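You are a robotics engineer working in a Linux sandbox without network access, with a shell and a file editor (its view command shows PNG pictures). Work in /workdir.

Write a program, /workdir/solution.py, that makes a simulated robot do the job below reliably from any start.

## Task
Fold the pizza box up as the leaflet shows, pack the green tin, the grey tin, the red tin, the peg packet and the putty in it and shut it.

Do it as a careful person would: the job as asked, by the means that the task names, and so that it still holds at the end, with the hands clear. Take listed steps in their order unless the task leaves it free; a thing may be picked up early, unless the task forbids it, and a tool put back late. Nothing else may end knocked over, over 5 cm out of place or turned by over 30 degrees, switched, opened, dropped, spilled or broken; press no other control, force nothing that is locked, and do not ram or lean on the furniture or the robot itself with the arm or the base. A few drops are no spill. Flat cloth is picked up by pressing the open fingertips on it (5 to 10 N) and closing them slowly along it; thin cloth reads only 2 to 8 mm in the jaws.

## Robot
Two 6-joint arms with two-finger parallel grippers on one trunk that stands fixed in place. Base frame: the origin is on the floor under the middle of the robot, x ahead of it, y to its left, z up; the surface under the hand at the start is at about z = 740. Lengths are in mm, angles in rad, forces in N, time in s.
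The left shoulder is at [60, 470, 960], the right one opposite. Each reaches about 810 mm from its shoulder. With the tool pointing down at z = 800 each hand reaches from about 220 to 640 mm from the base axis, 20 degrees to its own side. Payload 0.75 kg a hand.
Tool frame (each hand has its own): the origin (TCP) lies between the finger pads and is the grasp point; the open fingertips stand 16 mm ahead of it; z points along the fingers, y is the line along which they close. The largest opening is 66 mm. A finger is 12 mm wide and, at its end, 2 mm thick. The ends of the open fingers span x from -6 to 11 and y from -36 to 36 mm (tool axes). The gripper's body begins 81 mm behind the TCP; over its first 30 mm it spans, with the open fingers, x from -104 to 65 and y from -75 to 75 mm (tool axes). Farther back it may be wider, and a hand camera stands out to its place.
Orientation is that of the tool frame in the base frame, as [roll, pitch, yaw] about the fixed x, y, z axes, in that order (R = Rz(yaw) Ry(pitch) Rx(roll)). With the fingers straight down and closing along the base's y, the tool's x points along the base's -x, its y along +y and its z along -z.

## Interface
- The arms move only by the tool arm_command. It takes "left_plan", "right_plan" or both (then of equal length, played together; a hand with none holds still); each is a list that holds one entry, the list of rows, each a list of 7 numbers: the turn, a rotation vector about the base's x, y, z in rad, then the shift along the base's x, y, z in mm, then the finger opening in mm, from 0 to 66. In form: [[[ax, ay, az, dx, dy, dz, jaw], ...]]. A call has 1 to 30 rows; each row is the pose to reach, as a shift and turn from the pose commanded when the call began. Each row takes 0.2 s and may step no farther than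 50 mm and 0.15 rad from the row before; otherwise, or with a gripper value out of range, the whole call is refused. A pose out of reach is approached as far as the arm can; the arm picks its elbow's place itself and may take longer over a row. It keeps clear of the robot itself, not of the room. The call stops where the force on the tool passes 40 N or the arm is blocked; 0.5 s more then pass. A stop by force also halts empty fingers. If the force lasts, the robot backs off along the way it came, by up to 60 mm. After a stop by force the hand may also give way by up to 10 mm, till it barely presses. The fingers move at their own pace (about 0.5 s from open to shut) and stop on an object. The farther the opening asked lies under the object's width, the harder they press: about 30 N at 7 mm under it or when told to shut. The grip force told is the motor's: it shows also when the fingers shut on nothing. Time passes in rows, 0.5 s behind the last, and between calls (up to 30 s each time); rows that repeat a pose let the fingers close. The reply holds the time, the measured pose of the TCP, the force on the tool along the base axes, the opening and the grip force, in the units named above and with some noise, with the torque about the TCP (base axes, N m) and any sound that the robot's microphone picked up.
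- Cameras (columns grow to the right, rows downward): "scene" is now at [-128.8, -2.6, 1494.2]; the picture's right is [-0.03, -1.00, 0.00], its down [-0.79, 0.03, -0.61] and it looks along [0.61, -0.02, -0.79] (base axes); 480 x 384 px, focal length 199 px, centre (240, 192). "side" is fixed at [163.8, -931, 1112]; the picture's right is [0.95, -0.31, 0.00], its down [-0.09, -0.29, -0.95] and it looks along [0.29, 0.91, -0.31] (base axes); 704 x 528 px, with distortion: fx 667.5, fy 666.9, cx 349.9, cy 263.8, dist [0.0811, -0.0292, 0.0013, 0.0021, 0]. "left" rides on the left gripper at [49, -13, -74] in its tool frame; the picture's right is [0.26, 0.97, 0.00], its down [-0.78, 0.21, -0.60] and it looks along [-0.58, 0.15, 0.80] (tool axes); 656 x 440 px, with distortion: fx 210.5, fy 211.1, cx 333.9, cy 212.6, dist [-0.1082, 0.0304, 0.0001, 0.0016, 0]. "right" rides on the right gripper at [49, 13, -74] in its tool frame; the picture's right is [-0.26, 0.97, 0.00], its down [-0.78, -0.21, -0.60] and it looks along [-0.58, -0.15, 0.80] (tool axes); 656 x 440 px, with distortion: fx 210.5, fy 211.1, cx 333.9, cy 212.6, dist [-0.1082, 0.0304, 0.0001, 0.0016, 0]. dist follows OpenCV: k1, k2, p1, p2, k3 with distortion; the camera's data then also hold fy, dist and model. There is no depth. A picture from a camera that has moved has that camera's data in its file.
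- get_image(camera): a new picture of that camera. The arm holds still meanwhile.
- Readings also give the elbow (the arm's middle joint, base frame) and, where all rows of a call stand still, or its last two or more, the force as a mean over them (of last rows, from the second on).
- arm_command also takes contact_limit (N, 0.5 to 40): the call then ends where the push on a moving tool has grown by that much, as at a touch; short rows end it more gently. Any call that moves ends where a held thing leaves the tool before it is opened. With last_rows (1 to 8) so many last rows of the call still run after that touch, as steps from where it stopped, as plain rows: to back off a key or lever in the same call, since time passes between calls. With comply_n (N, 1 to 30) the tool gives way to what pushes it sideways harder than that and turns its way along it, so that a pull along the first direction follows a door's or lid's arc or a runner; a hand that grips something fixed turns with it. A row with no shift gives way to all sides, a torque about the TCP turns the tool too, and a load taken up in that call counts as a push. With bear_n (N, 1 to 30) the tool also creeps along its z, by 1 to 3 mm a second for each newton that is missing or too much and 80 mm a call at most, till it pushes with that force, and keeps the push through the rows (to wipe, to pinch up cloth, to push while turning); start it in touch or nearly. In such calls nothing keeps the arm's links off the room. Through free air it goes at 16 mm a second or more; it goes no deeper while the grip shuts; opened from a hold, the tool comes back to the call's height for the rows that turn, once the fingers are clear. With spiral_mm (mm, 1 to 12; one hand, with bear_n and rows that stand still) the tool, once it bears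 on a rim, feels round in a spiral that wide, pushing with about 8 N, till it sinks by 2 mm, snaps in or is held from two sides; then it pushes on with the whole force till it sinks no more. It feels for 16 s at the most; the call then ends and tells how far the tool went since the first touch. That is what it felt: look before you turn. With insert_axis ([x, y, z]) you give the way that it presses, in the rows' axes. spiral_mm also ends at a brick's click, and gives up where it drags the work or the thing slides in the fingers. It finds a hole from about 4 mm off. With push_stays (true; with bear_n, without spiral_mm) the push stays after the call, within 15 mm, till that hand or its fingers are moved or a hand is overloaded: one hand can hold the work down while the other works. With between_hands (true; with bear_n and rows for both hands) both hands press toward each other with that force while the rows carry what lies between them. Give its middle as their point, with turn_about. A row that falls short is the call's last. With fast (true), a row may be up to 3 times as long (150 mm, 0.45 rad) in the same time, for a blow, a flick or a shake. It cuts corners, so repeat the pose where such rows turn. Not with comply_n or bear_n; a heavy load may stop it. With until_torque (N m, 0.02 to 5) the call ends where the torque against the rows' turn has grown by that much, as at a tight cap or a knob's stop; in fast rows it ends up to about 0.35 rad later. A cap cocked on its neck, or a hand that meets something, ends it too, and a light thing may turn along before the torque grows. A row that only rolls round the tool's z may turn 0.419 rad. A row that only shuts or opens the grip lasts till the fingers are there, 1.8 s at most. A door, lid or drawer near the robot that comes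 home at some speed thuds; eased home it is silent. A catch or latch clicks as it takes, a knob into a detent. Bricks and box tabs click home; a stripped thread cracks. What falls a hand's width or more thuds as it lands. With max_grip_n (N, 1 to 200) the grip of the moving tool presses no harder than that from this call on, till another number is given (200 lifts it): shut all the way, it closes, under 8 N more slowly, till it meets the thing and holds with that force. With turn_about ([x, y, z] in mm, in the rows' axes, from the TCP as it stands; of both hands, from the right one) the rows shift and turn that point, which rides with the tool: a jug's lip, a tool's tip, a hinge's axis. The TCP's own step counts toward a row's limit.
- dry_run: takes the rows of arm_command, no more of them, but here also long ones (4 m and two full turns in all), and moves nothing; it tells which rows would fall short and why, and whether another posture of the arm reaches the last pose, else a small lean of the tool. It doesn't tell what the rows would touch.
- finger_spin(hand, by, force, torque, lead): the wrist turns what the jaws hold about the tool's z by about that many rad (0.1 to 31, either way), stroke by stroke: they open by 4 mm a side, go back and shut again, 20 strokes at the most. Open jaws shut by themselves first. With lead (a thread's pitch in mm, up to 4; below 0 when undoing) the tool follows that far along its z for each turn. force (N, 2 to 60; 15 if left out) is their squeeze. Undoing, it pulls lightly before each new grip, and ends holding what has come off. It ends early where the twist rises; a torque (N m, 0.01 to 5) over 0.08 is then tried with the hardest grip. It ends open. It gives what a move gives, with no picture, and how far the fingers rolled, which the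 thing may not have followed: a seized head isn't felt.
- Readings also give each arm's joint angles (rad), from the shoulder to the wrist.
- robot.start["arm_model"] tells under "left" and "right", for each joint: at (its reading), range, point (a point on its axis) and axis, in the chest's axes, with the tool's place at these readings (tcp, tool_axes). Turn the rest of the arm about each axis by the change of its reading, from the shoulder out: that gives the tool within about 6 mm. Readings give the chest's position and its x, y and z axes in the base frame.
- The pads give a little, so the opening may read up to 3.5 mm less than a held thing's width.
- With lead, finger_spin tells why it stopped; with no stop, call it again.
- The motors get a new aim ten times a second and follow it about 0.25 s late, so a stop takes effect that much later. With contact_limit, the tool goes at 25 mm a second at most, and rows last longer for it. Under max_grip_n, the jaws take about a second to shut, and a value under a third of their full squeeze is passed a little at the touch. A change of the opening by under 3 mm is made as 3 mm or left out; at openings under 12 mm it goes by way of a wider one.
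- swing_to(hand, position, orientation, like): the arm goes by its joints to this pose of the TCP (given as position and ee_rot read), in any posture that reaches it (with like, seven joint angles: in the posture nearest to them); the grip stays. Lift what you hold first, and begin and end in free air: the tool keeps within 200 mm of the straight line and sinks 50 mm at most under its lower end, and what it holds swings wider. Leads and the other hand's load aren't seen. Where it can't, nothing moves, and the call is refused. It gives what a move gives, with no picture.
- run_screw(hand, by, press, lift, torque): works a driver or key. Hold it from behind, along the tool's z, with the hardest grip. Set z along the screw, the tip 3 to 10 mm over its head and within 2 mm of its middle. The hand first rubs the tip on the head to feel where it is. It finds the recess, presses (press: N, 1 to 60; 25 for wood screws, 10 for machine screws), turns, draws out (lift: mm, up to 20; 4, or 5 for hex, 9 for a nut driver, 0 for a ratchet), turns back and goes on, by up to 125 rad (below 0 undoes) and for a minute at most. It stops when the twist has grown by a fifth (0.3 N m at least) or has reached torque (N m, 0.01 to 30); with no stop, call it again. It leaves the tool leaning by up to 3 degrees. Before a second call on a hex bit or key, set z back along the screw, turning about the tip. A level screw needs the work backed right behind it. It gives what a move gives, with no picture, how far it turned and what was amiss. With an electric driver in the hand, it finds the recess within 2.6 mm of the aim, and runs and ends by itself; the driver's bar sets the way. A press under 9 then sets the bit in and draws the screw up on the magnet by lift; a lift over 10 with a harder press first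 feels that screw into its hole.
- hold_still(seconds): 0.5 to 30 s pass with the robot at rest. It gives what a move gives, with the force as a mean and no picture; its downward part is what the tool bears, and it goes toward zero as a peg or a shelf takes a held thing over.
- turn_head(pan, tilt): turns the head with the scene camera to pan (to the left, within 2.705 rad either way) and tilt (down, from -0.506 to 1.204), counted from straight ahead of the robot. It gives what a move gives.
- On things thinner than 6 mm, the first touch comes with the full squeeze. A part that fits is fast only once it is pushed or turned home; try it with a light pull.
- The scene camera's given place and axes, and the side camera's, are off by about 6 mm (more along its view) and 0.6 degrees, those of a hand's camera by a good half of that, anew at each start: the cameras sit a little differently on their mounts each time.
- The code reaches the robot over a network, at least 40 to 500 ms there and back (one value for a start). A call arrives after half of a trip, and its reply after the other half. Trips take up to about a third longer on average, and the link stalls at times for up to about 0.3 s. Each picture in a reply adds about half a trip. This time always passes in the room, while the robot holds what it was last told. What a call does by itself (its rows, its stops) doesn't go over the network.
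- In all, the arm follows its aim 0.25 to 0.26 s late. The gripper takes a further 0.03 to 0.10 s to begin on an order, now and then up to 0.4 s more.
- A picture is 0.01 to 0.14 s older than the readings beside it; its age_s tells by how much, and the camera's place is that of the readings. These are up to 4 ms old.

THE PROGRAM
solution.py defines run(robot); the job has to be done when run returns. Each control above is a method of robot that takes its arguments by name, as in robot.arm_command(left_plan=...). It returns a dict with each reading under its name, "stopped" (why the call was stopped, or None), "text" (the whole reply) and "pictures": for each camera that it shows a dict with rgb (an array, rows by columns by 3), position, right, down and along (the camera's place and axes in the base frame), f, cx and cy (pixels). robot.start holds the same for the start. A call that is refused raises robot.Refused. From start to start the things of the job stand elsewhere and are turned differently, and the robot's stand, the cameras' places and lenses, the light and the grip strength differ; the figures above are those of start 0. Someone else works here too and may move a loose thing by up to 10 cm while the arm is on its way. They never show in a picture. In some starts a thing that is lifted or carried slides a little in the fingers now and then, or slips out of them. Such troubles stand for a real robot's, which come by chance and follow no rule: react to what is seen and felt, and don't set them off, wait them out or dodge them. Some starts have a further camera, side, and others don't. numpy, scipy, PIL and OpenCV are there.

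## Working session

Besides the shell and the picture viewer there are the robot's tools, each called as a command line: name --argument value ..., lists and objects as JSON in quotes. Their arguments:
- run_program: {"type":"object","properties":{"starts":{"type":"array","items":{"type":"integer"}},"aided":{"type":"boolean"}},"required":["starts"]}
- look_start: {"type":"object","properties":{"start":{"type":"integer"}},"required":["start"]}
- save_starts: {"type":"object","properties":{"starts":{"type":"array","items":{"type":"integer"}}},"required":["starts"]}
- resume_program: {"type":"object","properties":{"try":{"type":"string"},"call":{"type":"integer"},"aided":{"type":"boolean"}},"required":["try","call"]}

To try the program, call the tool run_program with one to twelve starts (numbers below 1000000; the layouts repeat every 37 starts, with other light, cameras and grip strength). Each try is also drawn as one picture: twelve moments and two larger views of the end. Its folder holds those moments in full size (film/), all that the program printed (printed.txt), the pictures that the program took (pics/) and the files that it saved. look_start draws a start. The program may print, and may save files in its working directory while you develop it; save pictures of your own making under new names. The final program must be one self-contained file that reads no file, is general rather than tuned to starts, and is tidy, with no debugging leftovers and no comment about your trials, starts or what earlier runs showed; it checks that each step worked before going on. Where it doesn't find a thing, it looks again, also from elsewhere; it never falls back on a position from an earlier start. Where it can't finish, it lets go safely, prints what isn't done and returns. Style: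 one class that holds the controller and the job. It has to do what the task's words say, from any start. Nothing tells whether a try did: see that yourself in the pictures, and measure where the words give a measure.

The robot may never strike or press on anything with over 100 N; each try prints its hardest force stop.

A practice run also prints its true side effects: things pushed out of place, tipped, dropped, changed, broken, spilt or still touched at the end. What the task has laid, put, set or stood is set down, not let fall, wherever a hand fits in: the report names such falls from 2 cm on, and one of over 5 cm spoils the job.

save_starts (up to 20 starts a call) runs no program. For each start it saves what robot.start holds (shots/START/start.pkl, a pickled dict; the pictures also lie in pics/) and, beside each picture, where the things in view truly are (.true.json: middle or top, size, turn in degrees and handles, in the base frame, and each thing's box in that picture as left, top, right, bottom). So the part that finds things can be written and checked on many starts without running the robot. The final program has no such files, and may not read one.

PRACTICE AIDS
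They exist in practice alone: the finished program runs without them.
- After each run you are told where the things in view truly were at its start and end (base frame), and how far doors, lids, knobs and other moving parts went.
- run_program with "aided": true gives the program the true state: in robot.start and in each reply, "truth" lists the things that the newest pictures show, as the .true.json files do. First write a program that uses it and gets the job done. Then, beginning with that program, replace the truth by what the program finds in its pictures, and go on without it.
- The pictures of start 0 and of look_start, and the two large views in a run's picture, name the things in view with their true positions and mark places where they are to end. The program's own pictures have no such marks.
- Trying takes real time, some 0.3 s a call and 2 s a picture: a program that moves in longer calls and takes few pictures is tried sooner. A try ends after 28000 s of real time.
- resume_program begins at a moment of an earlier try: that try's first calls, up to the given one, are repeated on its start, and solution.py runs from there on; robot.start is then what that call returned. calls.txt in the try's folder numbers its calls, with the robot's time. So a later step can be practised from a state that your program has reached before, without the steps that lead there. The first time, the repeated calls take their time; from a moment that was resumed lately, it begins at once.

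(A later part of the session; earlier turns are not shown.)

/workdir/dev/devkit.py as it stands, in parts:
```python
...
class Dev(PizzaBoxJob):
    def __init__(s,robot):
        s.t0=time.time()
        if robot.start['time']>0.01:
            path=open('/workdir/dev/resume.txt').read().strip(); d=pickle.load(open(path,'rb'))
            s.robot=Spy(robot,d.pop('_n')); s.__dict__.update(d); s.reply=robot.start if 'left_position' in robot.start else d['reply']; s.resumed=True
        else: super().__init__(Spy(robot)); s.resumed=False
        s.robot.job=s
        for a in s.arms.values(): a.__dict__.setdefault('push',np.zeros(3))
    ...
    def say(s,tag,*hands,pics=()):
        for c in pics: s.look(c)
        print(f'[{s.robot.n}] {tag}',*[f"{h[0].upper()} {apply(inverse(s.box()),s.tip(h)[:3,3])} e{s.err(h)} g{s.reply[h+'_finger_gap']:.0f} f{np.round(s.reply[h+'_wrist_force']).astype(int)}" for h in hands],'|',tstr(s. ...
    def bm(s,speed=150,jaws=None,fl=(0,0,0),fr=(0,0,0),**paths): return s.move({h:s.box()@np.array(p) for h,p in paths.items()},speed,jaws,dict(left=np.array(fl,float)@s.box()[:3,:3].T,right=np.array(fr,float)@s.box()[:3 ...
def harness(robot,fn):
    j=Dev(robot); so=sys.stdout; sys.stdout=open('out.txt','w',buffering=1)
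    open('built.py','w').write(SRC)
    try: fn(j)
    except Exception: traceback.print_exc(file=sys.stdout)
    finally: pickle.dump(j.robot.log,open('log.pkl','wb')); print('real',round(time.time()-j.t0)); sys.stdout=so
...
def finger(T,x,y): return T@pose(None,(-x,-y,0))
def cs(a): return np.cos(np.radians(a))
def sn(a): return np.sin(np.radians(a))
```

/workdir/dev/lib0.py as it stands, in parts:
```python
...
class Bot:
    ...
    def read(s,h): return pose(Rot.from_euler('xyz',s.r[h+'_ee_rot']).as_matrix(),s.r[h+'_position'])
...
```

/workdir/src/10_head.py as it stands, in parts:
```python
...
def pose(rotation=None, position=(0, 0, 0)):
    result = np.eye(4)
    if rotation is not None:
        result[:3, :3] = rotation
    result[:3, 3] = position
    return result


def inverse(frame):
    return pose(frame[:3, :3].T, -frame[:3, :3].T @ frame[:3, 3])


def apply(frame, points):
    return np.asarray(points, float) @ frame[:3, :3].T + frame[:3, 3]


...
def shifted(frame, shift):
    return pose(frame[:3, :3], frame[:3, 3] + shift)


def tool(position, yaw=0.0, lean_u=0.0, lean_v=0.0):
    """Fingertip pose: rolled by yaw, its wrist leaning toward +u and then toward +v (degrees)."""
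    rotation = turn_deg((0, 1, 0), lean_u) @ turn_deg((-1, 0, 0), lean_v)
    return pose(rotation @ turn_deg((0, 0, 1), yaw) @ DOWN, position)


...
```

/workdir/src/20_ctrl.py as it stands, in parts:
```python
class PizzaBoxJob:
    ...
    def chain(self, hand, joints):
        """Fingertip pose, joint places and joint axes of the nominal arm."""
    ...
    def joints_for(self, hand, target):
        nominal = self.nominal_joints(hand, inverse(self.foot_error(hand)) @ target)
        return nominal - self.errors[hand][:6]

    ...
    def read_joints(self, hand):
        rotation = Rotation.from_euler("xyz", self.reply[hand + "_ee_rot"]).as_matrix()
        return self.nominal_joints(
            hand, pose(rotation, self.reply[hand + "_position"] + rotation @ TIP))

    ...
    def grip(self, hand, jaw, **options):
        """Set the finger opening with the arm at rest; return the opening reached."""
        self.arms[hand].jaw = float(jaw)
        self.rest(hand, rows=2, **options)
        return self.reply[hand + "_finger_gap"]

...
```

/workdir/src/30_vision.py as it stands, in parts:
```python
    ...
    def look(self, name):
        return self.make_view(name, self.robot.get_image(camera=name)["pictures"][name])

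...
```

```bash
cd /workdir && echo /workdir/runs/016_start2/ck_up.pkl > dev/resume.txt && cat > solution.py <<'EOF'
import sys; sys.path.insert(0,'/workdir/dev')
from devkit import *
def exp(j):
    def G(a,r=38):
        lu=np.interp(a,[0,90,180],[25,12,0])
        return finger(tool((SIDE_U+r*cs(a)+3*sn(a),30,1.4+r*sn(a)-1.4*cs(a)),-90,lu,40),5.3,0)
    j.bm(left=[shifted(G(20,70),(0,0,20)),G(3,65)],jaws=dict(left=0)); j.bm(30,left=G(3,50)); j.say('in','left')
    j.bm(40,left=[G(a,46) for a in range(10,41,10)],fl=(-3,0,0)); j.say('40','left')
    for top,wait in((90,0),(90,0),(90,10),(130,0),(155,0),(178,0),(178,8)):
        A=np.linspace(40,top,10); j.bm(60,left=[G(a) for a in A],fl=[(-4*sn(a),0,4*cs(a)) for a in A]); j.say(f'{top} {wait}','left')
        if wait: j.reply=j.robot.hold_still(seconds=wait); j.say('held','left')
        j.bm(60,left=[G(a) for a in np.linspace(top,30,10)]); j.say('rel')
    j.robot.hold_still(seconds=20); j.say('later',pics=['side'])
def run(robot): harness(robot,exp)
EOF
```

```text
(no output)
```

resume_program --try "016_start2" --call 39 --aided true

```text
start 2: the program ran to its end; ended at 60 s after 0 calls; force stops 0; side effects: pz box is still touched; picture: runs/017_start2/film.png
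truly, at the start (base frame, mm): pizza box middle [361.0, -26.0, 741.0], turned -178.0 degrees; green tin middle [562.0, 15.0, 752.0], turned 104.0 degrees; pizza box inside top [361.0, -28.0, 743.0], turned -178.0 degrees; grey tin middle [579.0, 99.0, 752.0], turned 154.0 degrees; red tin middle [635.0, 72.0, 752.0], turned 96.0 degrees; peg packet middle [601.0, -87.0, 749.0], turned 168.0 degrees; putty middle [592.0, -183.0, 750.0], turned 64.0 degrees; pizza box inner wall middle [354.0, 156.0, 741.0], turned to -0.0 degrees (shut 90.0, open 0.0); pizza box wall top middle [355.0, 127.0, 741.0], turned to -0.0 degrees (shut 90.0, open 0.0); pizza box front wall middle [356.0, 97.0, 741.0], turned to -0.0 degrees (shut 90.0, open 0.0); pizza box right front ear middle [238.0, 92.0, 741.0], turned to -0.0 degrees (shut 90.0, open 0.0); pizza box back wall middle [366.0, -149.0, 741.0], turned to -0.0 degrees (shut 90.0, open 0.0); pizza box right back ear middle [248.0, -153.0, 741.0], turned to 0.0 degrees (shut 90.0, open 0.0); pizza box left front ear middle [474.0, 101.0, 741.0], turned to -0.0 degrees (shut 90.0, open 0.0); pizza box right side middle [243.0, -31.0, 741.0], turned to 0.0 degrees (shut 90.0, open 0.0); pizza box lid middle [371.0, -267.0, 741.0], turned to 0.0 degrees (shut 90.0, open 0.0)
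truly, at the end (base frame, mm): pizza box middle [361.0, -27.0, 741.0], turned -178.0 degrees; green tin middle [562.0, 15.0, 752.0], turned 104.0 degrees; pizza box inside top [361.0, -28.0, 743.0], turned -178.0 degrees; grey tin middle [579.0, 99.0, 752.0], turned 154.0 degrees; red tin middle [635.0, 72.0, 752.0], turned 96.0 degrees; peg packet middle [601.0, -87.0, 749.0], turned 168.0 degrees; putty middle [592.0, -183.0, 750.0], turned 64.0 degrees; pizza box left side middle [478.0, -22.0, 748.0], turned to 14.2 degrees (shut 90.0, open 0.0); pizza box right side middle [243.0, -32.0, 741.0], turned to 0.1 degrees (shut 90.0, open 0.0); pizza box left front ear middle [473.0, 101.0, 748.0], turned to -0.0 degrees (shut 90.0, open 0.0); pizza box front wall middle [356.0, 96.0, 742.0], turned to 0.0 degrees (shut 90.0, open 0.0); pizza box right front ear middle [238.0, 91.0, 742.0], turned to 0.0 degrees (shut 90.0, open 0.0); pizza box wall top middle [354.0, 126.0, 742.0], turned to -0.0 degrees (shut 90.0, open 0.0); pizza box back wall middle [366.0, -150.0, 741.0], turned to 0.1 degrees (shut 90.0, open 0.0); pizza box left back ear middle [483.0, -144.0, 748.0], turned to 0.0 degrees (shut 90.0, open 0.0); pizza box right back ear middle [248.0, -154.0, 742.0], turned to 0.1 degrees (shut 90.0, open 0.0)
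truly, parts that move: pizza box inner wall turns from 90 (shut) to 0 (open) degrees: -0 at the start, -0 to -0 on the way, -0 at the end; pizza box wall top turns from 90 (shut) to 0 (open) degrees: -0 at the start, -0 to -0 on the way, -0 at the end; pizza box front wall turns from 90 (shut) to 0 (open) degrees: -0 at the start, -0 to -0 on the way, 0 at the end; pizza box right front ear turns from 90 (shut) to 0 (open) degrees: -0 at the start, -0 to -0 on the way, 0 at the end; pizza box back wall turns from 90 (shut) to 0 (open) degrees: -0 at the start, -0 to 0.1 on the way, 0.1 at the end; pizza box right back ear turns from 90 (shut) to 0 (open) degrees: 0 at the start, 0 to 0.1 on the way, 0.1 at the end; pizza box left front ear turns from 90 (shut) to 0 (open) degrees: -0 at the start, -0 to -0 on the way, -0 at the end; pizza box right side turns from 90 (shut) to 0 (open) degrees: 0 at the start, 0 to 0.1 on the way, 0.1 at the end
```

```bash
cd /workdir && ./o
```

```text
== /workdir/runs/017_start2
Traceback (most recent call last):
  File "/workdir/dev/devkit.py", line 47, in harness
    try: fn(j)
         ~~^^^
  File "solution.py", line 7, in exp
    j.bm(left=[shifted(G(20,70),(0,0,20)),G(3,65)],jaws=dict(left=0)); j.bm(30,left=G(3,50)); j.say('in','left')
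    ~~~~^^^^^^^^^^^^^^^^^^^^^^^^^^^^^^^^^^^^^^^^^^^^^^^^^^^^^^^^^^^^^
  File "/workdir/dev/devkit.py", line 43, in bm
    def bm(s,speed=150,jaws=None,fl=(0,0,0),fr=(0,0,0),**paths): return s.move({h:s.box()@np.array(p) for h,p in paths.items()},speed,jaws,dict(left=np.array(fl,float)@s.box()[:3,:3].T,right=np.array(fr,float)@s.box()[:3,:3].T))
                                                                        ~~~~~~^^^^^^^^^^^^^^^^^^^^^^^^^^^^^^^^^^^^^^^^^^^^^^^^^^^^^^^^^^^^^^^^^^^^^^^^^^^^^^^^^^^^^^^^^^^^^^^^^^^^^^^^^^^^^^^^^^^^^^^^^^^^^^^^^^^^^^^^^^^^^^^^^^^^^^
  File "/tmp/built_2403.py", line 391, in move
    return self.play(rows, **options)
           ~~~~~~~~~^^^^^^^^^^^^^^^^^
  File "/tmp/built_2403.py", line 403, in play
    raise RuntimeError(f"a pose is out of the {hand} arm's reach")
RuntimeError: a pose is out of the left arm's reach
real 0
```

```bash
cd /workdir && sed -i 's/\[25,12,0\]/[15,12,0]/; s/+3\*sn(a),30,/+3*sn(a),55,/' solution.py && cat > dev/dry.py <<'EOF'
"""dry.py : run solution.exp on a fake robot from the resume checkpoint (reach check only)"""
import sys; sys.path.insert(0,'/workdir'); sys.path.insert(0,'/workdir/dev')
import solution; from devkit import *
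import io,contextlib
class Fake:
    Refused=Exception
    def __init__(s):
        d=pickle.load(open(open('/workdir/dev/resume.txt').read().strip(),'rb')); s.start=dict(d['reply']); s.rows=0
    def rep(s):
        r=dict(s.start)
        for h in HANDS:
            T=s.j.chain(h,s.j.arms[h].joints)[0]@pose(None,-TIP); r[h+'_position']=T[:3,3]; r[h+'_ee_rot']=Rotation.from_matrix(T[:3,:3]).as_euler('xyz'); r[h+'_finger_gap']=s.j.arms[h].jaw
        return r
    def arm_command(s,**k):
        s.rows+=2.5+max(len(v[0]) for n,v in k.items() if n.endswith('plan'))
        for n,v in k.items():
            if n.endswith('plan'):
                p=np.vstack([np.zeros(7),v[0]]); R=Rotation.from_rotvec(p[:,:3]); a=(R[1:]*R[:-1].inv()).magnitude().max(); d=np.linalg.norm(np.diff(p[:,3:6],axis=0),axis=1).max()
                if a>.15 or d>50: print('ROW TOO LONG',s.j.robot.n,n,a,d,file=sys.stderr)
        return s.rep()
    def hold_still(s,**k): return s.rep()
    def swing_to(s,**k): return s.rep()
f=Fake(); j=Dev(f); f.j=j; j.look=lambda c:None
worst={}
sl=j.slack
def slack(h,T):
    v=sl(h,T)
    if v<0 and v<worst.get((j.robot.n+1,h),(0,))[0]: worst[(j.robot.n+1,h)]=(v,j.joints_for(h,T),apply(inverse(j.box()),T[:3,3]))
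    return 1
j.slack=slack
with contextlib.redirect_stdout(io.StringIO()): solution.exp(j)
np.set_printoptions(precision=2)
for k,v in worst.items(): print('SLACK',k,'%.2f'%v[0],v[1],v[2].round())
print('dry ok, robot time',round(f.rows*.2))
EOF
python3 dev/dry.py
```

```text
Traceback (most recent call last):
  File "/workdir/dev/dry.py", line 31, in <module>
    with contextlib.redirect_stdout(io.StringIO()): solution.exp(j)
                                                    ~~~~~~~~~~~~^^^
  File "/workdir/solution.py", line 7, in exp
    j.bm(left=[shifted(G(20,70),(0,0,20)),G(3,65)],jaws=dict(left=0)); j.bm(30,left=G(3,50)); j.say('in','left')
    ~~~~^^^^^^^^^^^^^^^^^^^^^^^^^^^^^^^^^^^^^^^^^^^^^^^^^^^^^^^^^^^^^
  File "/workdir/dev/devkit.py", line 43, in bm
    def bm(s,speed=150,jaws=None,fl=(0,0,0),fr=(0,0,0),**paths): return s.move({h:s.box()@np.array(p) for h,p in paths.items()},speed,jaws,dict(left=np.array(fl,float)@s.box()[:3,:3].T,right=np.array(fr,float)@s.box()[:3,:3].T))
                                                                        ~~~~~~^^^^^^^^^^^^^^^^^^^^^^^^^^^^^^^^^^^^^^^^^^^^^^^^^^^^^^^^^^^^^^^^^^^^^^^^^^^^^^^^^^^^^^^^^^^^^^^^^^^^^^^^^^^^^^^^^^^^^^^^^^^^^^^^^^^^^^^^^^^^^^^^^^^^^^
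  File "/tmp/built_2442.py", line 391, in move
    return self.play(rows, **options)
           ~~~~~~~~~^^^^^^^^^^^^^^^^^
  File "/tmp/built_2442.py", line 413, in play
    self.reply = self.robot.arm_command(**plans, **options)
                 ~~~~~~~~~~~~~~~~~~~~~~^^^^^^^^^^^^^^^^^^^^
  File "/workdir/dev/devkit.py", line 21, in f
    s.log.append((s.n,name,kw,{k:v for k,v in r.items() if k!='pictures'},s.job.state() if s.job else None))
                                                                          ~~~~~~~~~~~^^
  File "/workdir/dev/devkit.py", line 36, in state
    def state(s): return pickle.dumps(dict({k:v for k,v in s.__dict__.items() if k not in('robot','t0','reply')},_n=s.robot.n,reply={k:v for k,v in s.reply.items() if k!='pictures'}))
                         ~~~~~~~~~~~~^^^^^^^^^^^^^^^^^^^^^^^^^^^^^^^^^^^^^^^^^^^^^^^^^^^^^^^^^^^^^^^^^^^^^^^^^^^^^^^^^^^^^^^^^^^^^^^^^^^^^^^^^^^^^^^^^^^^^^^^^^^^^^^^^^^^^^^^^^^^^^^^^^
_pickle.PicklingError: Can't pickle <function <lambda> at 0x7f014bb937e0>: attribute lookup <lambda> on __main__ failed
```

resume_program --try "016_start2" --call 39 --aided true

```text
start 2: the program ran to its end; ended at 148 s after 21 calls; force stops 0; side effects: pz box is still touched; picture: runs/018_start2/film.png
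truly, at the start (base frame, mm): pizza box middle [361.0, -26.0, 741.0], turned -178.0 degrees; green tin middle [562.0, 15.0, 752.0], turned 104.0 degrees; pizza box inside top [361.0, -28.0, 743.0], turned -178.0 degrees; grey tin middle [579.0, 99.0, 752.0], turned 154.0 degrees; red tin middle [635.0, 72.0, 752.0], turned 96.0 degrees; peg packet middle [601.0, -87.0, 749.0], turned 168.0 degrees; putty middle [592.0, -183.0, 750.0], turned 64.0 degrees; pizza box inner wall middle [354.0, 156.0, 741.0], turned to -0.0 degrees (shut 90.0, open 0.0); pizza box wall top middle [355.0, 127.0, 741.0], turned to -0.0 degrees (shut 90.0, open 0.0); pizza box front wall middle [356.0, 97.0, 741.0], turned to -0.0 degrees (shut 90.0, open 0.0); pizza box right front ear middle [238.0, 92.0, 741.0], turned to -0.0 degrees (shut 90.0, open 0.0); pizza box back wall middle [366.0, -149.0, 741.0], turned to -0.0 degrees (shut 90.0, open 0.0); pizza box right back ear middle [248.0, -153.0, 741.0], turned to 0.0 degrees (shut 90.0, open 0.0); pizza box left front ear middle [474.0, 101.0, 741.0], turned to -0.0 degrees (shut 90.0, open 0.0); pizza box right side middle [243.0, -31.0, 741.0], turned to 0.0 degrees (shut 90.0, open 0.0); pizza box lid middle [371.0, -267.0, 741.0], turned to 0.0 degrees (shut 90.0, open 0.0)
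truly, at the end (base frame, mm): pizza box middle [361.0, -28.0, 741.0], turned -177.0 degrees; green tin middle [562.0, 15.0, 752.0], turned 104.0 degrees; pizza box inside top [361.0, -29.0, 743.0], turned -177.0 degrees; grey tin middle [579.0, 99.0, 752.0], turned 154.0 degrees; red tin middle [635.0, 72.0, 752.0], turned 96.0 degrees; peg packet middle [601.0, -87.0, 749.0], turned 168.0 degrees; putty middle [592.0, -183.0, 750.0], turned 64.0 degrees; pizza box left front ear middle [451.0, 99.0, 768.0], turned to -1.2 degrees (shut 90.0, open 0.0); pizza box left side middle [455.0, -23.0, 768.0], turned to 82.9 degrees (shut 90.0, open 0.0); pizza box right side middle [243.0, -33.0, 742.0], turned to 0.1 degrees (shut 90.0, open 0.0); pizza box front wall middle [355.0, 95.0, 742.0], turned to 0.0 degrees (shut 90.0, open 0.0); pizza box right front ear middle [237.0, 89.0, 742.0], turned to 0.0 degrees (shut 90.0, open 0.0); pizza box wall top middle [354.0, 125.0, 742.0], turned to -0.0 degrees (shut 90.0, open 0.0); pizza box back wall middle [366.0, -151.0, 741.0], turned to 0.1 degrees (shut 90.0, open 0.0); pizza box right back ear middle [248.0, -155.0, 742.0], turned to 0.1 degrees (shut 90.0, open 0.0); pizza box inner wall middle [353.0, 155.0, 742.0], turned to -0.0 degrees (shut 90.0, open 0.0)
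truly, parts that move: pizza box inner wall turns from 90 (shut) to 0 (open) degrees: -0 at the start, -0 to -0 on the way, -0 at the end; pizza box wall top turns from 90 (shut) to 0 (open) degrees: -0 at the start, -0 to -0 on the way, -0 at the end; pizza box front wall turns from 90 (shut) to 0 (open) degrees: -0 at the start, -0 to -0 on the way, 0 at the end; pizza box right front ear turns from 90 (shut) to 0 (open) degrees: -0 at the start, -0 to -0 on the way, 0 at the end; pizza box back wall turns from 90 (shut) to 0 (open) degrees: -0 at the start, -0 to 0.1 on the way, 0.1 at the end; pizza box right back ear turns from 90 (shut) to 0 (open) degrees: 0 at the start, 0 to 0.1 on the way, 0.1 at the end; pizza box left front ear turns from 90 (shut) to 0 (open) degrees: -0 at the start, -10.9 to -0 on the way, -1.2 at the end; pizza box right side turns from 90 (shut) to 0 (open) degrees: 0 at the start, 0 to 0.1 on the way, 0.1 at the end
```

```bash
cd /workdir && ./o
```

```text
== /workdir/runs/018_start2
[41] in L [146.2  51.3  10.1] e[3.7 0.3 4.1] g0 f[14 -8 -5] | box 361 -27 741 y2 t0 FS=16
[42] 40 L [132.5  51.9  33.2] e[3.1 0.9 0. ] g0 f[15 -7 -5] | box 361 -27 741 y2 t0 FS=45
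[43] 90 0 L [101.2  52.5  49.7] e[6.  1.6 6.9] g0 f[11 -4  1] | box 361 -27 741 y2 t0 FS=85
[44] rel | box 361 -27 741 y2 t0 FS=39
[45] 90 0 L [99.8 52.8 50.6] e[4.6 1.9 7.8] g0 f[11 -3  0] | box 361 -27 741 y2 t0 FS=85
[46] rel | box 361 -27 741 y3 t0 FS=36
[47] 90 10 L [101.8  52.8  51.6] e[6.6 1.9 8.9] g0 f[10 -1  2] | box 361 -27 741 y3 t0 FS=83
[48] held L [100.1  52.3  51.9] e[4.9 1.3 9.2] g0 f[8 0 1] | box 361 -27 741 y3 t0 FS=85
[49] rel | box 361 -27 741 y3 t0 FS=36
[50] 130 0 L [71.8 50.7 40.9] e[ 2.  -0.2  6.1] g0 f[ 8 -4  1] | box 361 -27 741 y3 t0 FS=121
[51] rel | box 361 -27 741 y3 t0 FS=48
[52] 155 0 L [67.8 52.1 30.9] e[9.2 1.2 8.8] g0 f[ 8 -4  2] | box 361 -27 741 y3 t0 FFE=-1.1 FS=135
[53] rel | box 361 -27 741 y3 t0 FFE=-1.3 FS=70
[54] 178 0 L [75.5 56.2 22.3] e[21.8  5.3 14.8] g0 f[ 9 -2 12] | box 361 -27 741 y3 t0 FFE=-3.7 FS=137
[55] rel | box 361 -27 741 y3 t0 FFE=-1.3 FS=76
[56] 178 8 L [75.6 55.1 21.9] e[22.   4.2 14.4] g0 f[ 9 -2 13] | box 361 -27 741 y3 t0 FFE=-4.7 FS=137
[57] held L [74.7 55.1 20.8] e[21.   4.2 13.3] g0 f[ 7  0 14] | box 361 -28 741 y3 t0 FFE=-11 FS=140
[58] rel | box 361 -28 741 y3 t0 FFE=-1.3 FS=83
[60] later | box 361 -28 741 y3 t0 FFE=-1.2 FS=83
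real 120
```

```bash
cd /workdir && sed -i 's/^f=Fake(); j=Dev(f);/Dev.state=lambda s:b""; Dev.check=lambda s,n:None\nf=Fake(); j=Dev(f);/' dev/dry.py && cat > solution.py <<'EOF'
import sys; sys.path.insert(0,'/workdir/dev')
from devkit import *
def exp(j):
    def G(a,r=43):
        lu=np.interp(a,[0,90,180],[12,22,0])
        return finger(tool((SIDE_U+r*cs(a)+3*sn(a),30,1.4+r*sn(a)-1.4*cs(a)),-90,lu,38),5.3,0)
    j.bm(left=[shifted(G(20,70),(0,0,20)),G(3,65)],jaws=dict(left=0)); j.bm(30,left=G(3,50)); j.say('in','left')
    j.bm(40,left=[G(a,46) for a in range(10,41,10)],fl=(-3,0,0)); j.say('40','left')
    a0=40
    for top in(70,90,110,125,135,145,155,165,175,185,165,145,125,110,100,90,80,70,60):
        A=np.linspace(a0,top,4)[1:]; f=2.5 if top>a0 else 0; a0=top
        j.bm(40,left=[G(a) for a in A],fl=[(-f*sn(a),0,f*min(0,cs(a))) for a in A]); p=apply(inverse(j.box())@j.tip('left'),(5.3,0,0))-(SIDE_U,0,1.4)
        j.say(f'{top} r{np.hypot(p[0],p[2]):.0f} a{np.degrees(np.arctan2(p[2],p[0])):.0f}','left')
def run(robot): harness(robot,exp)
EOF
python3 dev/dry.py
```

```text
SLACK (40, 'left') -0.27 [ 0.56  1.31  0.35  0.72  1.36 -0.95] [159.  26.  47.]
SLACK (41, 'left') -0.13 [ 0.58  1.27  0.56  0.75  1.2  -1.07] [152.  26.   6.]
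SLACK (42, 'left') -0.05 [ 0.59  1.19  0.71  0.78  1.15 -1.11] [138.  26.  11.]
dry ok, robot time 25
```

resume_program --try "016_start2" --call 39 --aided true

```text
start 2: the program ran to its end; ended at 60 s after 0 calls; force stops 0; side effects: pz box is still touched; picture: runs/019_start2/film.png
truly, at the start (base frame, mm): pizza box middle [361.0, -26.0, 741.0], turned -178.0 degrees; green tin middle [562.0, 15.0, 752.0], turned 104.0 degrees; pizza box inside top [361.0, -28.0, 743.0], turned -178.0 degrees; grey tin middle [579.0, 99.0, 752.0], turned 154.0 degrees; red tin middle [635.0, 72.0, 752.0], turned 96.0 degrees; peg packet middle [601.0, -87.0, 749.0], turned 168.0 degrees; putty middle [592.0, -183.0, 750.0], turned 64.0 degrees; pizza box inner wall middle [354.0, 156.0, 741.0], turned to -0.0 degrees (shut 90.0, open 0.0); pizza box wall top middle [355.0, 127.0, 741.0], turned to -0.0 degrees (shut 90.0, open 0.0); pizza box front wall middle [356.0, 97.0, 741.0], turned to -0.0 degrees (shut 90.0, open 0.0); pizza box right front ear middle [238.0, 92.0, 741.0], turned to -0.0 degrees (shut 90.0, open 0.0); pizza box back wall middle [366.0, -149.0, 741.0], turned to -0.0 degrees (shut 90.0, open 0.0); pizza box right back ear middle [248.0, -153.0, 741.0], turned to 0.0 degrees (shut 90.0, open 0.0); pizza box left front ear middle [474.0, 101.0, 741.0], turned to -0.0 degrees (shut 90.0, open 0.0); pizza box right side middle [243.0, -31.0, 741.0], turned to 0.0 degrees (shut 90.0, open 0.0); pizza box lid middle [371.0, -267.0, 741.0], turned to 0.0 degrees (shut 90.0, open 0.0)
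truly, at the end (base frame, mm): pizza box middle [361.0, -27.0, 741.0], turned -178.0 degrees; green tin middle [562.0, 15.0, 752.0], turned 104.0 degrees; pizza box inside top [361.0, -28.0, 743.0], turned -178.0 degrees; grey tin middle [579.0, 99.0, 752.0], turned 154.0 degrees; red tin middle [635.0, 72.0, 752.0], turned 96.0 degrees; peg packet middle [601.0, -87.0, 749.0], turned 168.0 degrees; putty middle [592.0, -183.0, 750.0], turned 64.0 degrees; pizza box left side middle [478.0, -22.0, 748.0], turned to 14.2 degrees (shut 90.0, open 0.0); pizza box right side middle [243.0, -32.0, 741.0], turned to 0.1 degrees (shut 90.0, open 0.0); pizza box left front ear middle [473.0, 101.0, 748.0], turned to -0.0 degrees (shut 90.0, open 0.0); pizza box front wall middle [356.0, 96.0, 742.0], turned to 0.0 degrees (shut 90.0, open 0.0); pizza box right front ear middle [238.0, 91.0, 742.0], turned to 0.0 degrees (shut 90.0, open 0.0); pizza box wall top middle [354.0, 126.0, 742.0], turned to -0.0 degrees (shut 90.0, open 0.0); pizza box back wall middle [366.0, -150.0, 741.0], turned to 0.1 degrees (shut 90.0, open 0.0); pizza box left back ear middle [483.0, -144.0, 748.0], turned to 0.0 degrees (shut 90.0, open 0.0); pizza box right back ear middle [248.0, -154.0, 742.0], turned to 0.1 degrees (shut 90.0, open 0.0)
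truly, parts that move: pizza box inner wall turns from 90 (shut) to 0 (open) degrees: -0 at the start, -0 to -0 on the way, -0 at the end; pizza box wall top turns from 90 (shut) to 0 (open) degrees: -0 at the start, -0 to -0 on the way, -0 at the end; pizza box front wall turns from 90 (shut) to 0 (open) degrees: -0 at the start, -0 to -0 on the way, 0 at the end; pizza box right front ear turns from 90 (shut) to 0 (open) degrees: -0 at the start, -0 to -0 on the way, 0 at the end; pizza box back wall turns from 90 (shut) to 0 (open) degrees: -0 at the start, -0 to 0.1 on the way, 0.1 at the end; pizza box right back ear turns from 90 (shut) to 0 (open) degrees: 0 at the start, 0 to 0.1 on the way, 0.1 at the end; pizza box left front ear turns from 90 (shut) to 0 (open) degrees: -0 at the start, -0 to -0 on the way, -0 at the end; pizza box right side turns from 90 (shut) to 0 (open) degrees: 0 at the start, 0 to 0.1 on the way, 0.1 at the end
```

```bash
cd /workdir && ./o
```

```text
== /workdir/runs/019_start2
Traceback (most recent call last):
  File "/workdir/dev/devkit.py", line 47, in harness
    try: fn(j)
         ~~^^^
  File "solution.py", line 7, in exp
    j.bm(left=[shifted(G(20,70),(0,0,20)),G(3,65)],jaws=dict(left=0)); j.bm(30,left=G(3,50)); j.say('in','left')
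    ~~~~^^^^^^^^^^^^^^^^^^^^^^^^^^^^^^^^^^^^^^^^^^^^^^^^^^^^^^^^^^^^^
  File "/workdir/dev/devkit.py", line 43, in bm
    def bm(s,speed=150,jaws=None,fl=(0,0,0),fr=(0,0,0),**paths): return s.move({h:s.box()@np.array(p) for h,p in paths.items()},speed,jaws,dict(left=np.array(fl,float)@s.box()[:3,:3].T,right=np.array(fr,float)@s.box()[:3,:3].T))
                                                                        ~~~~~~^^^^^^^^^^^^^^^^^^^^^^^^^^^^^^^^^^^^^^^^^^^^^^^^^^^^^^^^^^^^^^^^^^^^^^^^^^^^^^^^^^^^^^^^^^^^^^^^^^^^^^^^^^^^^^^^^^^^^^^^^^^^^^^^^^^^^^^^^^^^^^^^^^^^^^
  File "/tmp/built_2615.py", line 391, in move
    return self.play(rows, **options)
           ~~~~~~~~~^^^^^^^^^^^^^^^^^
  File "/tmp/built_2615.py", line 403, in play
    raise RuntimeError(f"a pose is out of the {hand} arm's reach")
RuntimeError: a pose is out of the left arm's reach
real 0
```

```bash
cd /workdir && sed -i 's/+3\*sn(a),30,/+3*sn(a),55,/; s/-90,lu,38)/-90,lu,40)/' solution.py && python3 dev/dry.py
```

```text
SLACK (40, 'left') -0.04 [ 0.53  1.18  0.76  0.83  1.13 -1.21] [157.  51.   7.]
SLACK (41, 'left') -0.02 [ 0.53  1.16  0.81  0.84  1.11 -1.22] [152.  51.   6.]
dry ok, robot time 25
```

resume_program --try "016_start2" --call 39 --aided true

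```text
start 2: the program ran to its end; ended at 91 s after 22 calls; force stops 0; side effects: pz box is still touched; picture: runs/020_start2/film.png
truly, at the start (base frame, mm): pizza box middle [361.0, -26.0, 741.0], turned -178.0 degrees; green tin middle [562.0, 15.0, 752.0], turned 104.0 degrees; pizza box inside top [361.0, -28.0, 743.0], turned -178.0 degrees; grey tin middle [579.0, 99.0, 752.0], turned 154.0 degrees; red tin middle [635.0, 72.0, 752.0], turned 96.0 degrees; peg packet middle [601.0, -87.0, 749.0], turned 168.0 degrees; putty middle [592.0, -183.0, 750.0], turned 64.0 degrees; pizza box inner wall middle [354.0, 156.0, 741.0], turned to -0.0 degrees (shut 90.0, open 0.0); pizza box wall top middle [355.0, 127.0, 741.0], turned to -0.0 degrees (shut 90.0, open 0.0); pizza box front wall middle [356.0, 97.0, 741.0], turned to -0.0 degrees (shut 90.0, open 0.0); pizza box right front ear middle [238.0, 92.0, 741.0], turned to -0.0 degrees (shut 90.0, open 0.0); pizza box back wall middle [366.0, -149.0, 741.0], turned to -0.0 degrees (shut 90.0, open 0.0); pizza box right back ear middle [248.0, -153.0, 741.0], turned to 0.0 degrees (shut 90.0, open 0.0); pizza box left front ear middle [474.0, 101.0, 741.0], turned to -0.0 degrees (shut 90.0, open 0.0); pizza box right side middle [243.0, -31.0, 741.0], turned to 0.0 degrees (shut 90.0, open 0.0); pizza box lid middle [371.0, -267.0, 741.0], turned to 0.0 degrees (shut 90.0, open 0.0)
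truly, at the end (base frame, mm): pizza box middle [361.0, -27.0, 741.0], turned -177.0 degrees; green tin middle [562.0, 15.0, 752.0], turned 104.0 degrees; pizza box inside top [361.0, -29.0, 743.0], turned -177.0 degrees; grey tin middle [579.0, 99.0, 752.0], turned 154.0 degrees; red tin middle [635.0, 72.0, 752.0], turned 96.0 degrees; peg packet middle [601.0, -87.0, 749.0], turned 168.0 degrees; putty middle [592.0, -183.0, 750.0], turned 64.0 degrees; pizza box left side middle [457.0, -23.0, 768.0], turned to 80.4 degrees (shut 90.0, open 0.0); pizza box left front ear middle [452.0, 100.0, 768.0], turned to -1.3 degrees (shut 90.0, open 0.0); pizza box right side middle [243.0, -32.0, 741.0], turned to 0.1 degrees (shut 90.0, open 0.0); pizza box front wall middle [355.0, 96.0, 742.0], turned to 0.0 degrees (shut 90.0, open 0.0); pizza box right front ear middle [237.0, 90.0, 742.0], turned to 0.0 degrees (shut 90.0, open 0.0); pizza box wall top middle [354.0, 126.0, 742.0], turned to -0.0 degrees (shut 90.0, open 0.0); pizza box back wall middle [366.0, -150.0, 741.0], turned to 0.1 degrees (shut 90.0, open 0.0); pizza box right back ear middle [248.0, -155.0, 742.0], turned to 0.1 degrees (shut 90.0, open 0.0); pizza box inner wall middle [353.0, 155.0, 742.0], turned to -0.0 degrees (shut 90.0, open 0.0)
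truly, parts that move: pizza box inner wall turns from 90 (shut) to 0 (open) degrees: -0 at the start, -0 to -0 on the way, -0 at the end; pizza box wall top turns from 90 (shut) to 0 (open) degrees: -0 at the start, -0 to -0 on the way, -0 at the end; pizza box front wall turns from 90 (shut) to 0 (open) degrees: -0 at the start, -0 to -0 on the way, 0 at the end; pizza box right front ear turns from 90 (shut) to 0 (open) degrees: -0 at the start, -0 to -0 on the way, 0 at the end; pizza box back wall turns from 90 (shut) to 0 (open) degrees: -0 at the start, -0 to 0.1 on the way, 0.1 at the end; pizza box right back ear turns from 90 (shut) to 0 (open) degrees: 0 at the start, 0 to 0.1 on the way, 0.1 at the end; pizza box left front ear turns from 90 (shut) to 0 (open) degrees: -0 at the start, -10 to -0 on the way, -1.3 at the end; pizza box right side turns from 90 (shut) to 0 (open) degrees: 0 at the start, 0 to 0.1 on the way, 0.1 at the end
```

```bash
cd /workdir && ./o
```

```text
== /workdir/runs/020_start2
[41] in L [146.5  51.9   9.7] e[4.2 1.  3.8] g0 f[13 -8 -5] | box 361 -27 741 y2 t0 FS=16
[42] 40 L [132.9  52.6  32.3] e[ 3.3  1.6 -0.8] g0 f[14 -7 -6] | box 361 -27 741 y2 t0 FS=45
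[43] 70 r46 a63 L [113.9  53.5  45.9] e[3.8 2.6 1.4] g0 f[13 -6 -3] | box 361 -27 741 y2 t0 FS=70
[44] 90 r45 a83 L [98.1 53.7 49.3] e[2.3 2.8 1.8] g0 f[13 -6 -3] | box 361 -27 741 y2 t0 FS=87
[45] 110 r45 a99 L [85.9 54.  48.9] e[5.3 3.  3.4] g0 f[11 -5 -1] | box 361 -27 741 y2 t0 FS=101
[46] 125 r44 a110 L [77.3 54.2 46.3] e[7.2 3.2 5.5] g0 f[10 -3  1] | box 361 -27 741 y2 t0 FS=112
[47] 135 r43 a120 L [70.7 54.  41.7] e[6.8 3.  5.6] g0 f[ 9 -2  1] | box 361 -27 741 y2 t0 FS=122
[48] 145 r40 a132 L [65.4 53.6 34.6] e[6.9 2.7 4. ] g0 f[ 8 -3  1] | box 361 -27 741 y2 t0 FS=134
[49] 155 r39 a133 L [65.5 53.7 33.1] e[11.3  2.8  8.9] g0 f[ 9 -4  2] | box 361 -27 741 y2 t0 FFE=-1.0 FS=135
[50] 165 r35 a134 L [67.2 53.6 30.1] e[16.2  2.7 12.8] g0 f[ 9 -2  4] | box 361 -27 741 y3 t0 FFE=-3.3 FS=136
[51] 175 r31 a135 L [69.9 54.  26.6] e[20.9  3.  16.7] g0 f[8 0 9] | box 361 -27 741 y3 t0 FFE=-6.2 FS=138
[52] 185 r23 a135 L [75.1 53.7 21.2] e[26.7  2.7 18.8] g0 f[ 5  1 13] | box 361 -27 741 y3 t0 FFE=-10 FS=139
[53] 165 r33 a135 L [68.6 53.4 28. ] e[17.6  2.5 10.8] g0 f[2 2 2] | box 361 -27 741 y3 t0 FFE=-7.3 FS=137
[54] 145 r41 a132 L [64.7 51.5 35.2] e[6.2 0.5 4.6] g0 f[-4  4  3] | box 361 -27 741 y3 t0 FFE=-1.3 FS=134
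[55] 125 r42 a115 L [74.8 52.3 42.6] e[4.7 1.4 1.8] g0 f[-5  3  2] | box 361 -27 741 y3 t0 FFE=-1.3 FS=117
[56] 110 r43 a102 L [83.4 52.5 46.5] e[2.7 1.6 1. ] g0 f[-7  4  2] | box 361 -27 741 y3 t0 FFE=-1.3 FS=105
[57] 100 r43 a94 L [89.8 51.8 47.9] e[1.7 0.9 0.7] g0 f[-8  4  2] | box 361 -27 741 y3 t0 FFE=-1.3 FS=97
[58] 90 r44 a86 L [95.6 51.9 48.3] e[-0.1  1.   0.8] g0 f[-8  5  2] | box 361 -27 741 y3 t0 FFE=-1.3 FS=90
[59] 80 r43 a75 L [103.9  50.   46.3] e[ 0.7 -1.  -0.4] g0 f[-2  1  1] | box 361 -27 741 y3 t0 FFE=-1.3 FS=82
[60] 70 r43 a66 L [110.1  49.8  44.1] e[-0.  -1.1 -0.4] g0 f[-9  5  2] | box 361 -27 741 y3 t0 FFE=-1.3 FS=80
[61] 60 r44 a56 L [116.8  49.7  40.8] e[ 0.1 -1.2 -0.3] g0 f[-8  6  2] | box 361 -27 741 y3 t0 FFE=-1.3 FS=80
real 39
```

```bash
cd /workdir && cat > dev/at.py <<'EOF'
"""at.py run call : make the state after that call (from the log) the resume checkpoint"""
import sys,glob,pickle
run=sorted(glob.glob(f'/workdir/runs/{sys.argv[1]}*'))[0]; L=pickle.load(open(run+'/log.pkl','rb'))
e=[e for e in L if e[0]==int(sys.argv[2])][0]; d=pickle.loads(e[4]); assert 'left_position' in e[3],e[1]
d['reply']=e[3]; pickle.dump(d,open('/workdir/tmp/ck.pkl','wb')); open('/workdir/dev/resume.txt','w').write('/workdir/tmp/ck.pkl'); print('resume',run.split('/')[-1],e[0])
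EOF
python3 dev/at.py 020 61; cat > solution.py <<'EOF'
import sys; sys.path.insert(0,'/workdir/dev')
from devkit import *
def exp(j):
    def E(u,v,w=33): return finger(tool((u,v,w),-90,8,15),0,-34)
    j.bm(left=[shifted(inverse(j.box())@j.aim('left'),(0,0,40))]); j.bm(left=[E(115,130,80),E(115,130)],jaws=dict(left=66)); j.say('start','left')
    for A in((0,20,40),(60,90),(110,135,150)):
        j.bm(50,left=[E(97-38*sn(a),93+38*cs(a)) for a in A]); j.say(str(A),'left')
    j.say('',pics=['side','left'])
    C=lambda w,g:tool((99-g/2,60,w),-90,8,15)
    for g in(30,15,0):
        j.bm(40,left=[C(33,g)]*3,jaws=dict(left=g)); j.say('g%d'%g,'left')
    j.say('',pics=['side','left'])
    j.bm(25,left=C(33,50),jaws=dict(left=66)); j.bm(40,left=[E(97-38*sn(a),93+38*cs(a)) for a in (135,110,90,60)]); j.say('rel','left',pics=['side','left'])
def run(robot): harness(robot,exp)
EOF
python3 dev/dry.py
```

```text
resume 020_start2 61
dry ok, robot time 15
```

resume_program --try "020_start2" --call 61 --aided true

```text
start 2: the program ran to its end; ended at 112 s after 16 calls; force stops 0; side effects: pz box is still touched; pz box left front ear is still touched; picture: runs/021_start2/film.png
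truly, at the start (base frame, mm): pizza box middle [361.0, -26.0, 741.0], turned -178.0 degrees; green tin middle [562.0, 15.0, 752.0], turned 104.0 degrees; pizza box inside top [361.0, -28.0, 743.0], turned -178.0 degrees; grey tin middle [579.0, 99.0, 752.0], turned 154.0 degrees; red tin middle [635.0, 72.0, 752.0], turned 96.0 degrees; peg packet middle [601.0, -87.0, 749.0], turned 168.0 degrees; putty middle [592.0, -183.0, 750.0], turned 64.0 degrees; pizza box inner wall middle [354.0, 156.0, 741.0], turned to -0.0 degrees (shut 90.0, open 0.0); pizza box wall top middle [355.0, 127.0, 741.0], turned to -0.0 degrees (shut 90.0, open 0.0); pizza box front wall middle [356.0, 97.0, 741.0], turned to -0.0 degrees (shut 90.0, open 0.0); pizza box right front ear middle [238.0, 92.0, 741.0], turned to -0.0 degrees (shut 90.0, open 0.0); pizza box back wall middle [366.0, -149.0, 741.0], turned to -0.0 degrees (shut 90.0, open 0.0); pizza box right back ear middle [248.0, -153.0, 741.0], turned to 0.0 degrees (shut 90.0, open 0.0); pizza box left front ear middle [474.0, 101.0, 741.0], turned to -0.0 degrees (shut 90.0, open 0.0); pizza box right side middle [243.0, -31.0, 741.0], turned to 0.0 degrees (shut 90.0, open 0.0); pizza box lid middle [371.0, -267.0, 741.0], turned to 0.0 degrees (shut 90.0, open 0.0)
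truly, at the end (base frame, mm): pizza box middle [361.0, -28.0, 741.0], turned -178.0 degrees; green tin middle [562.0, 15.0, 752.0], turned 104.0 degrees; pizza box inside top [361.0, -29.0, 743.0], turned -178.0 degrees; grey tin middle [579.0, 99.0, 752.0], turned 154.0 degrees; red tin middle [635.0, 72.0, 752.0], turned 96.0 degrees; peg packet middle [601.0, -87.0, 749.0], turned 168.0 degrees; putty middle [592.0, -183.0, 750.0], turned 64.0 degrees; pizza box left front ear middle [433.0, 90.0, 772.0], turned to 44.3 degrees (shut 90.0, open 0.0); pizza box right side middle [243.0, -33.0, 742.0], turned to 0.1 degrees (shut 90.0, open 0.0); pizza box front wall middle [356.0, 96.0, 741.0], turned to 0.0 degrees (shut 90.0, open 0.0); pizza box left side middle [458.0, -23.0, 768.0], turned to 77.5 degrees (shut 90.0, open 0.0); pizza box wall top middle [354.0, 125.0, 742.0], turned to 0.0 degrees (shut 90.0, open 0.0); pizza box inner wall middle [353.0, 155.0, 742.0], turned to -0.0 degrees (shut 90.0, open 0.0); pizza box right front ear middle [238.0, 90.0, 742.0], turned to 0.0 degrees (shut 90.0, open 0.0); pizza box back wall middle [366.0, -151.0, 741.0], turned to 0.1 degrees (shut 90.0, open 0.0); pizza box right back ear middle [248.0, -155.0, 742.0], turned to 0.1 degrees (shut 90.0, open 0.0)
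truly, parts that move: pizza box inner wall turns from 90 (shut) to 0 (open) degrees: -0 at the start, -0 to -0 on the way, -0 at the end; pizza box wall top turns from 90 (shut) to 0 (open) degrees: -0 at the start, -0 to -0 on the way, 0 at the end; pizza box front wall turns from 90 (shut) to 0 (open) degrees: -0 at the start, -0 to -0 on the way, 0 at the end; pizza box right front ear turns from 90 (shut) to 0 (open) degrees: -0 at the start, -0 to -0 on the way, 0 at the end; pizza box back wall turns from 90 (shut) to 0 (open) degrees: -0 at the start, -0 to 0.1 on the way, 0.1 at the end; pizza box right back ear turns from 90 (shut) to 0 (open) degrees: 0 at the start, 0 to 0.1 on the way, 0.1 at the end; pizza box left front ear turns from 90 (shut) to 0 (open) degrees: -0 at the start, -10 to 172 on the way, 44.3 at the end; pizza box right side turns from 90 (shut) to 0 (open) degrees: 0 at the start, 0 to 0.1 on the way, 0.1 at the end
```

```bash
cd /workdir && ./o && W=1200 python3 dev/sheet.py - side,left 1-999 3
```

```text
== /workdir/runs/021_start2
[63] start L [146.6 131.5  26.5] e[-2.   1.5 -1.7] g66 f[ 1 -1  2] | box 361 -27 741 y3 t0 FFE=-1.3 FS=80
[64] (0, 20, 40) L [112.4 129.   27.4] e[ 6.1  6.9 -0.9] g66 f[ 9 -4 -4] | box 361 -27 741 y3 t0 FFE=24 FS=94
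[65] (60, 90) L [104.2 104.4  28.6] e[11.6 11.4  0.3] g66 f[-6  9  4] | box 361 -27 741 y2 t0 FFE=78 FS=92
[66] (110, 135, 150) L [112.9  64.   25.8] e[ 1.3  3.9 -2.4] g66 f[-10   9   3] | box 361 -27 741 y2 t0 FFE=153 FS=76
[68]  | box 361 -27 741 y2 t0 FFE=153 FS=75
[69] g30 L [87.3 60.8 33.5] e[3.3 0.8 0.5] g30 f[10 -8 -3] | box 361 -27 741 y2 t0 FFE=145 FS=74
[70] g15 L [91.6 61.2 34.3] e[0.1 1.2 1.3] g16 f[-8  6  2] | box 361 -27 741 y2 t0 FFE=161 FS=79
[71] g0 L [95.7 61.2 34.2] e[-3.3  1.2  1.2] g7 f[-12  11   5] | box 361 -28 741 y2 t0 FFE=172 FS=78
[73]  | box 361 -28 741 y2 t0 FFE=172 FS=78
[77] rel L [ 96.9 110.7  30.2] e[-0.8 -1.3  1.9] g66 f[ 7 -7 -3] | box 361 -28 741 y2 t0 FFE=44 FS=78
real 30
```

View /workdir/tmp/a.png

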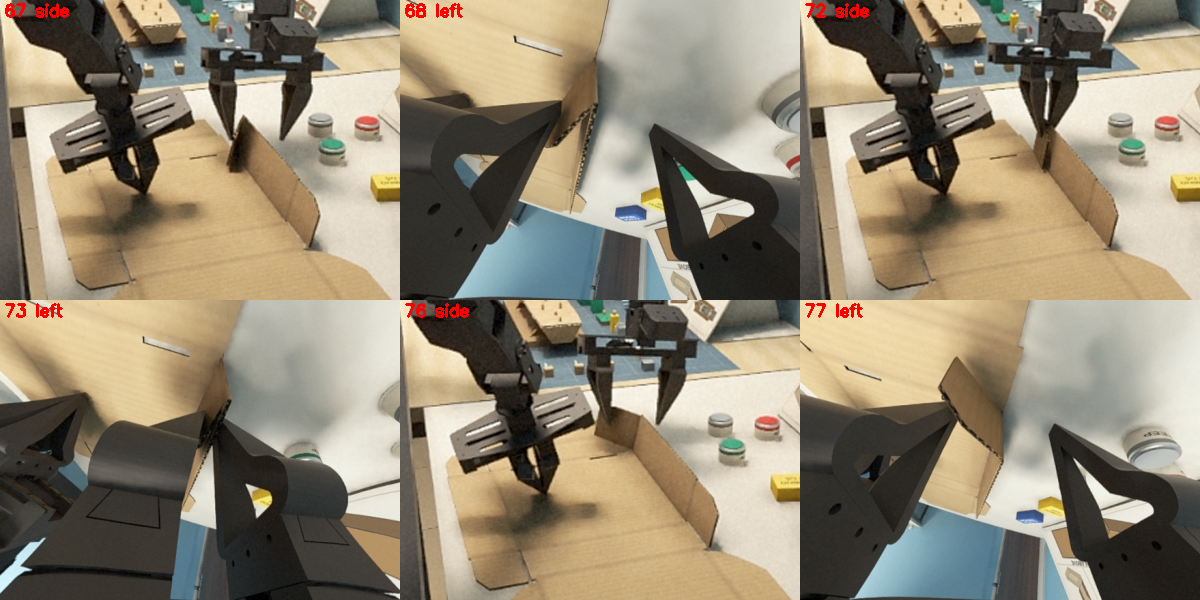

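```bash
cd /workdir && python3 dev/at.py 021 71; cat > solution.py <<'EOF'
import sys; sys.path.insert(0,'/workdir/dev')
from devkit import *
def exp(j):
    C=lambda w,g:tool((99-g/2,60,w),-90,8,15)
    j.look('side')
    for g in(20,40,66):
        j.bm(25,left=[C(33,g)]*2,jaws=dict(left=g)); j.say('g%d'%g,'left')
    j.bm(40,left=C(90,66)); j.say('rel','left')
    j.robot.hold_still(seconds=10); j.say('later')
    def E(u,v,w=33): return finger(tool((u,v,w),-90,8,15),0,-34)
    j.bm(left=[E(85,135,90),E(85,135)])
    j.bm(50,left=[E(97-38*sn(a),93+38*cs(a)) for a in(40,60,90,110,135,150)]); j.say('again','left')
    for a in(135,120,105,90,75,60,45):
        j.bm(30,left=E(97-38*sn(a),93+38*cs(a))); j.say(str(a),'left')
def run(robot): harness(robot,exp)
EOF
python3 dev/dry.py
```

```text
resume 021_start2 71
dry ok, robot time 16
```

resume_program --try "021_start2" --call 71 --aided true

```text
start 2: the program ran to its end; ended at 138 s after 15 calls; force stops 0; side effects: pz box is still touched; picture: runs/022_start2/film.png
truly, at the start (base frame, mm): pizza box middle [361.0, -26.0, 741.0], turned -178.0 degrees; green tin middle [562.0, 15.0, 752.0], turned 104.0 degrees; pizza box inside top [361.0, -28.0, 743.0], turned -178.0 degrees; grey tin middle [579.0, 99.0, 752.0], turned 154.0 degrees; red tin middle [635.0, 72.0, 752.0], turned 96.0 degrees; peg packet middle [601.0, -87.0, 749.0], turned 168.0 degrees; putty middle [592.0, -183.0, 750.0], turned 64.0 degrees; pizza box inner wall middle [354.0, 156.0, 741.0], turned to -0.0 degrees (shut 90.0, open 0.0); pizza box wall top middle [355.0, 127.0, 741.0], turned to -0.0 degrees (shut 90.0, open 0.0); pizza box front wall middle [356.0, 97.0, 741.0], turned to -0.0 degrees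 (shut 90.0, open 0.0); pizza box right front ear middle [238.0, 92.0, 741.0], turned to -0.0 degrees (shut 90.0, open 0.0); pizza box back wall middle [366.0, -149.0, 741.0], turned to -0.0 degrees (shut 90.0, open 0.0); pizza box right back ear middle [248.0, -153.0, 741.0], turned to 0.0 degrees (shut 90.0, open 0.0); pizza box left front ear middle [474.0, 101.0, 741.0], turned to -0.0 degrees (shut 90.0, open 0.0); pizza box right side middle [243.0, -31.0, 741.0], turned to 0.0 degrees (shut 90.0, open 0.0); pizza box lid middle [371.0, -267.0, 741.0], turned to 0.0 degrees (shut 90.0, open 0.0)
truly, at the end (base frame, mm): pizza box middle [361.0, -28.0, 741.0], turned -178.0 degrees; green tin middle [562.0, 15.0, 752.0], turned 104.0 degrees; pizza box inside top [361.0, -30.0, 743.0], turned -178.0 degrees; grey tin middle [579.0, 99.0, 752.0], turned 154.0 degrees; red tin middle [635.0, 72.0, 752.0], turned 96.0 degrees; peg packet middle [601.0, -87.0, 749.0], turned 168.0 degrees; putty middle [592.0, -183.0, 750.0], turned 64.0 degrees; pizza box left front ear middle [427.0, 65.0, 775.0], turned to 95.6 degrees (shut 90.0, open 0.0); pizza box right side middle [243.0, -33.0, 742.0], turned to 0.1 degrees (shut 90.0, open 0.0); pizza box front wall middle [356.0, 95.0, 741.0], turned to 0.0 degrees (shut 90.0, open 0.0); pizza box wall top middle [355.0, 125.0, 742.0], turned to 0.0 degrees (shut 90.0, open 0.0); pizza box left side middle [460.0, -24.0, 767.0], turned to 74.8 degrees (shut 90.0, open 0.0); pizza box inner wall middle [353.0, 154.0, 742.0], turned to -0.0 degrees (shut 90.0, open 0.0); pizza box right front ear middle [238.0, 89.0, 742.0], turned to 0.0 degrees (shut 90.0, open 0.0); pizza box back wall middle [366.0, -151.0, 741.0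], turned to 0.1 degrees (shut 90.0, open 0.0); pizza box right back ear middle [248.0, -155.0, 742.0], turned to 0.1 degrees (shut 90.0, open 0.0)
truly, parts that move: pizza box inner wall turns from 90 (shut) to 0 (open) degrees: -0 at the start, -0 to -0 on the way, -0 at the end; pizza box wall top turns from 90 (shut) to 0 (open) degrees: -0 at the start, -0 to -0 on the way, 0 at the end; pizza box front wall turns from 90 (shut) to 0 (open) degrees: -0 at the start, -0 to -0 on the way, 0 at the end; pizza box right front ear turns from 90 (shut) to 0 (open) degrees: -0 at the start, -0 to -0 on the way, 0 at the end; pizza box back wall turns from 90 (shut) to 0 (open) degrees: -0 at the start, -0 to 0.1 on the way, 0.1 at the end; pizza box right back ear turns from 90 (shut) to 0 (open) degrees: 0 at the start, 0 to 0.1 on the way, 0.1 at the end; pizza box left front ear turns from 90 (shut) to 0 (open) degrees: -0 at the start, -1.3 to 172 on the way, 95.6 at the end; pizza box right side turns from 90 (shut) to 0 (open) degrees: 0 at the start, 0 to 0.1 on the way, 0.1 at the end
```

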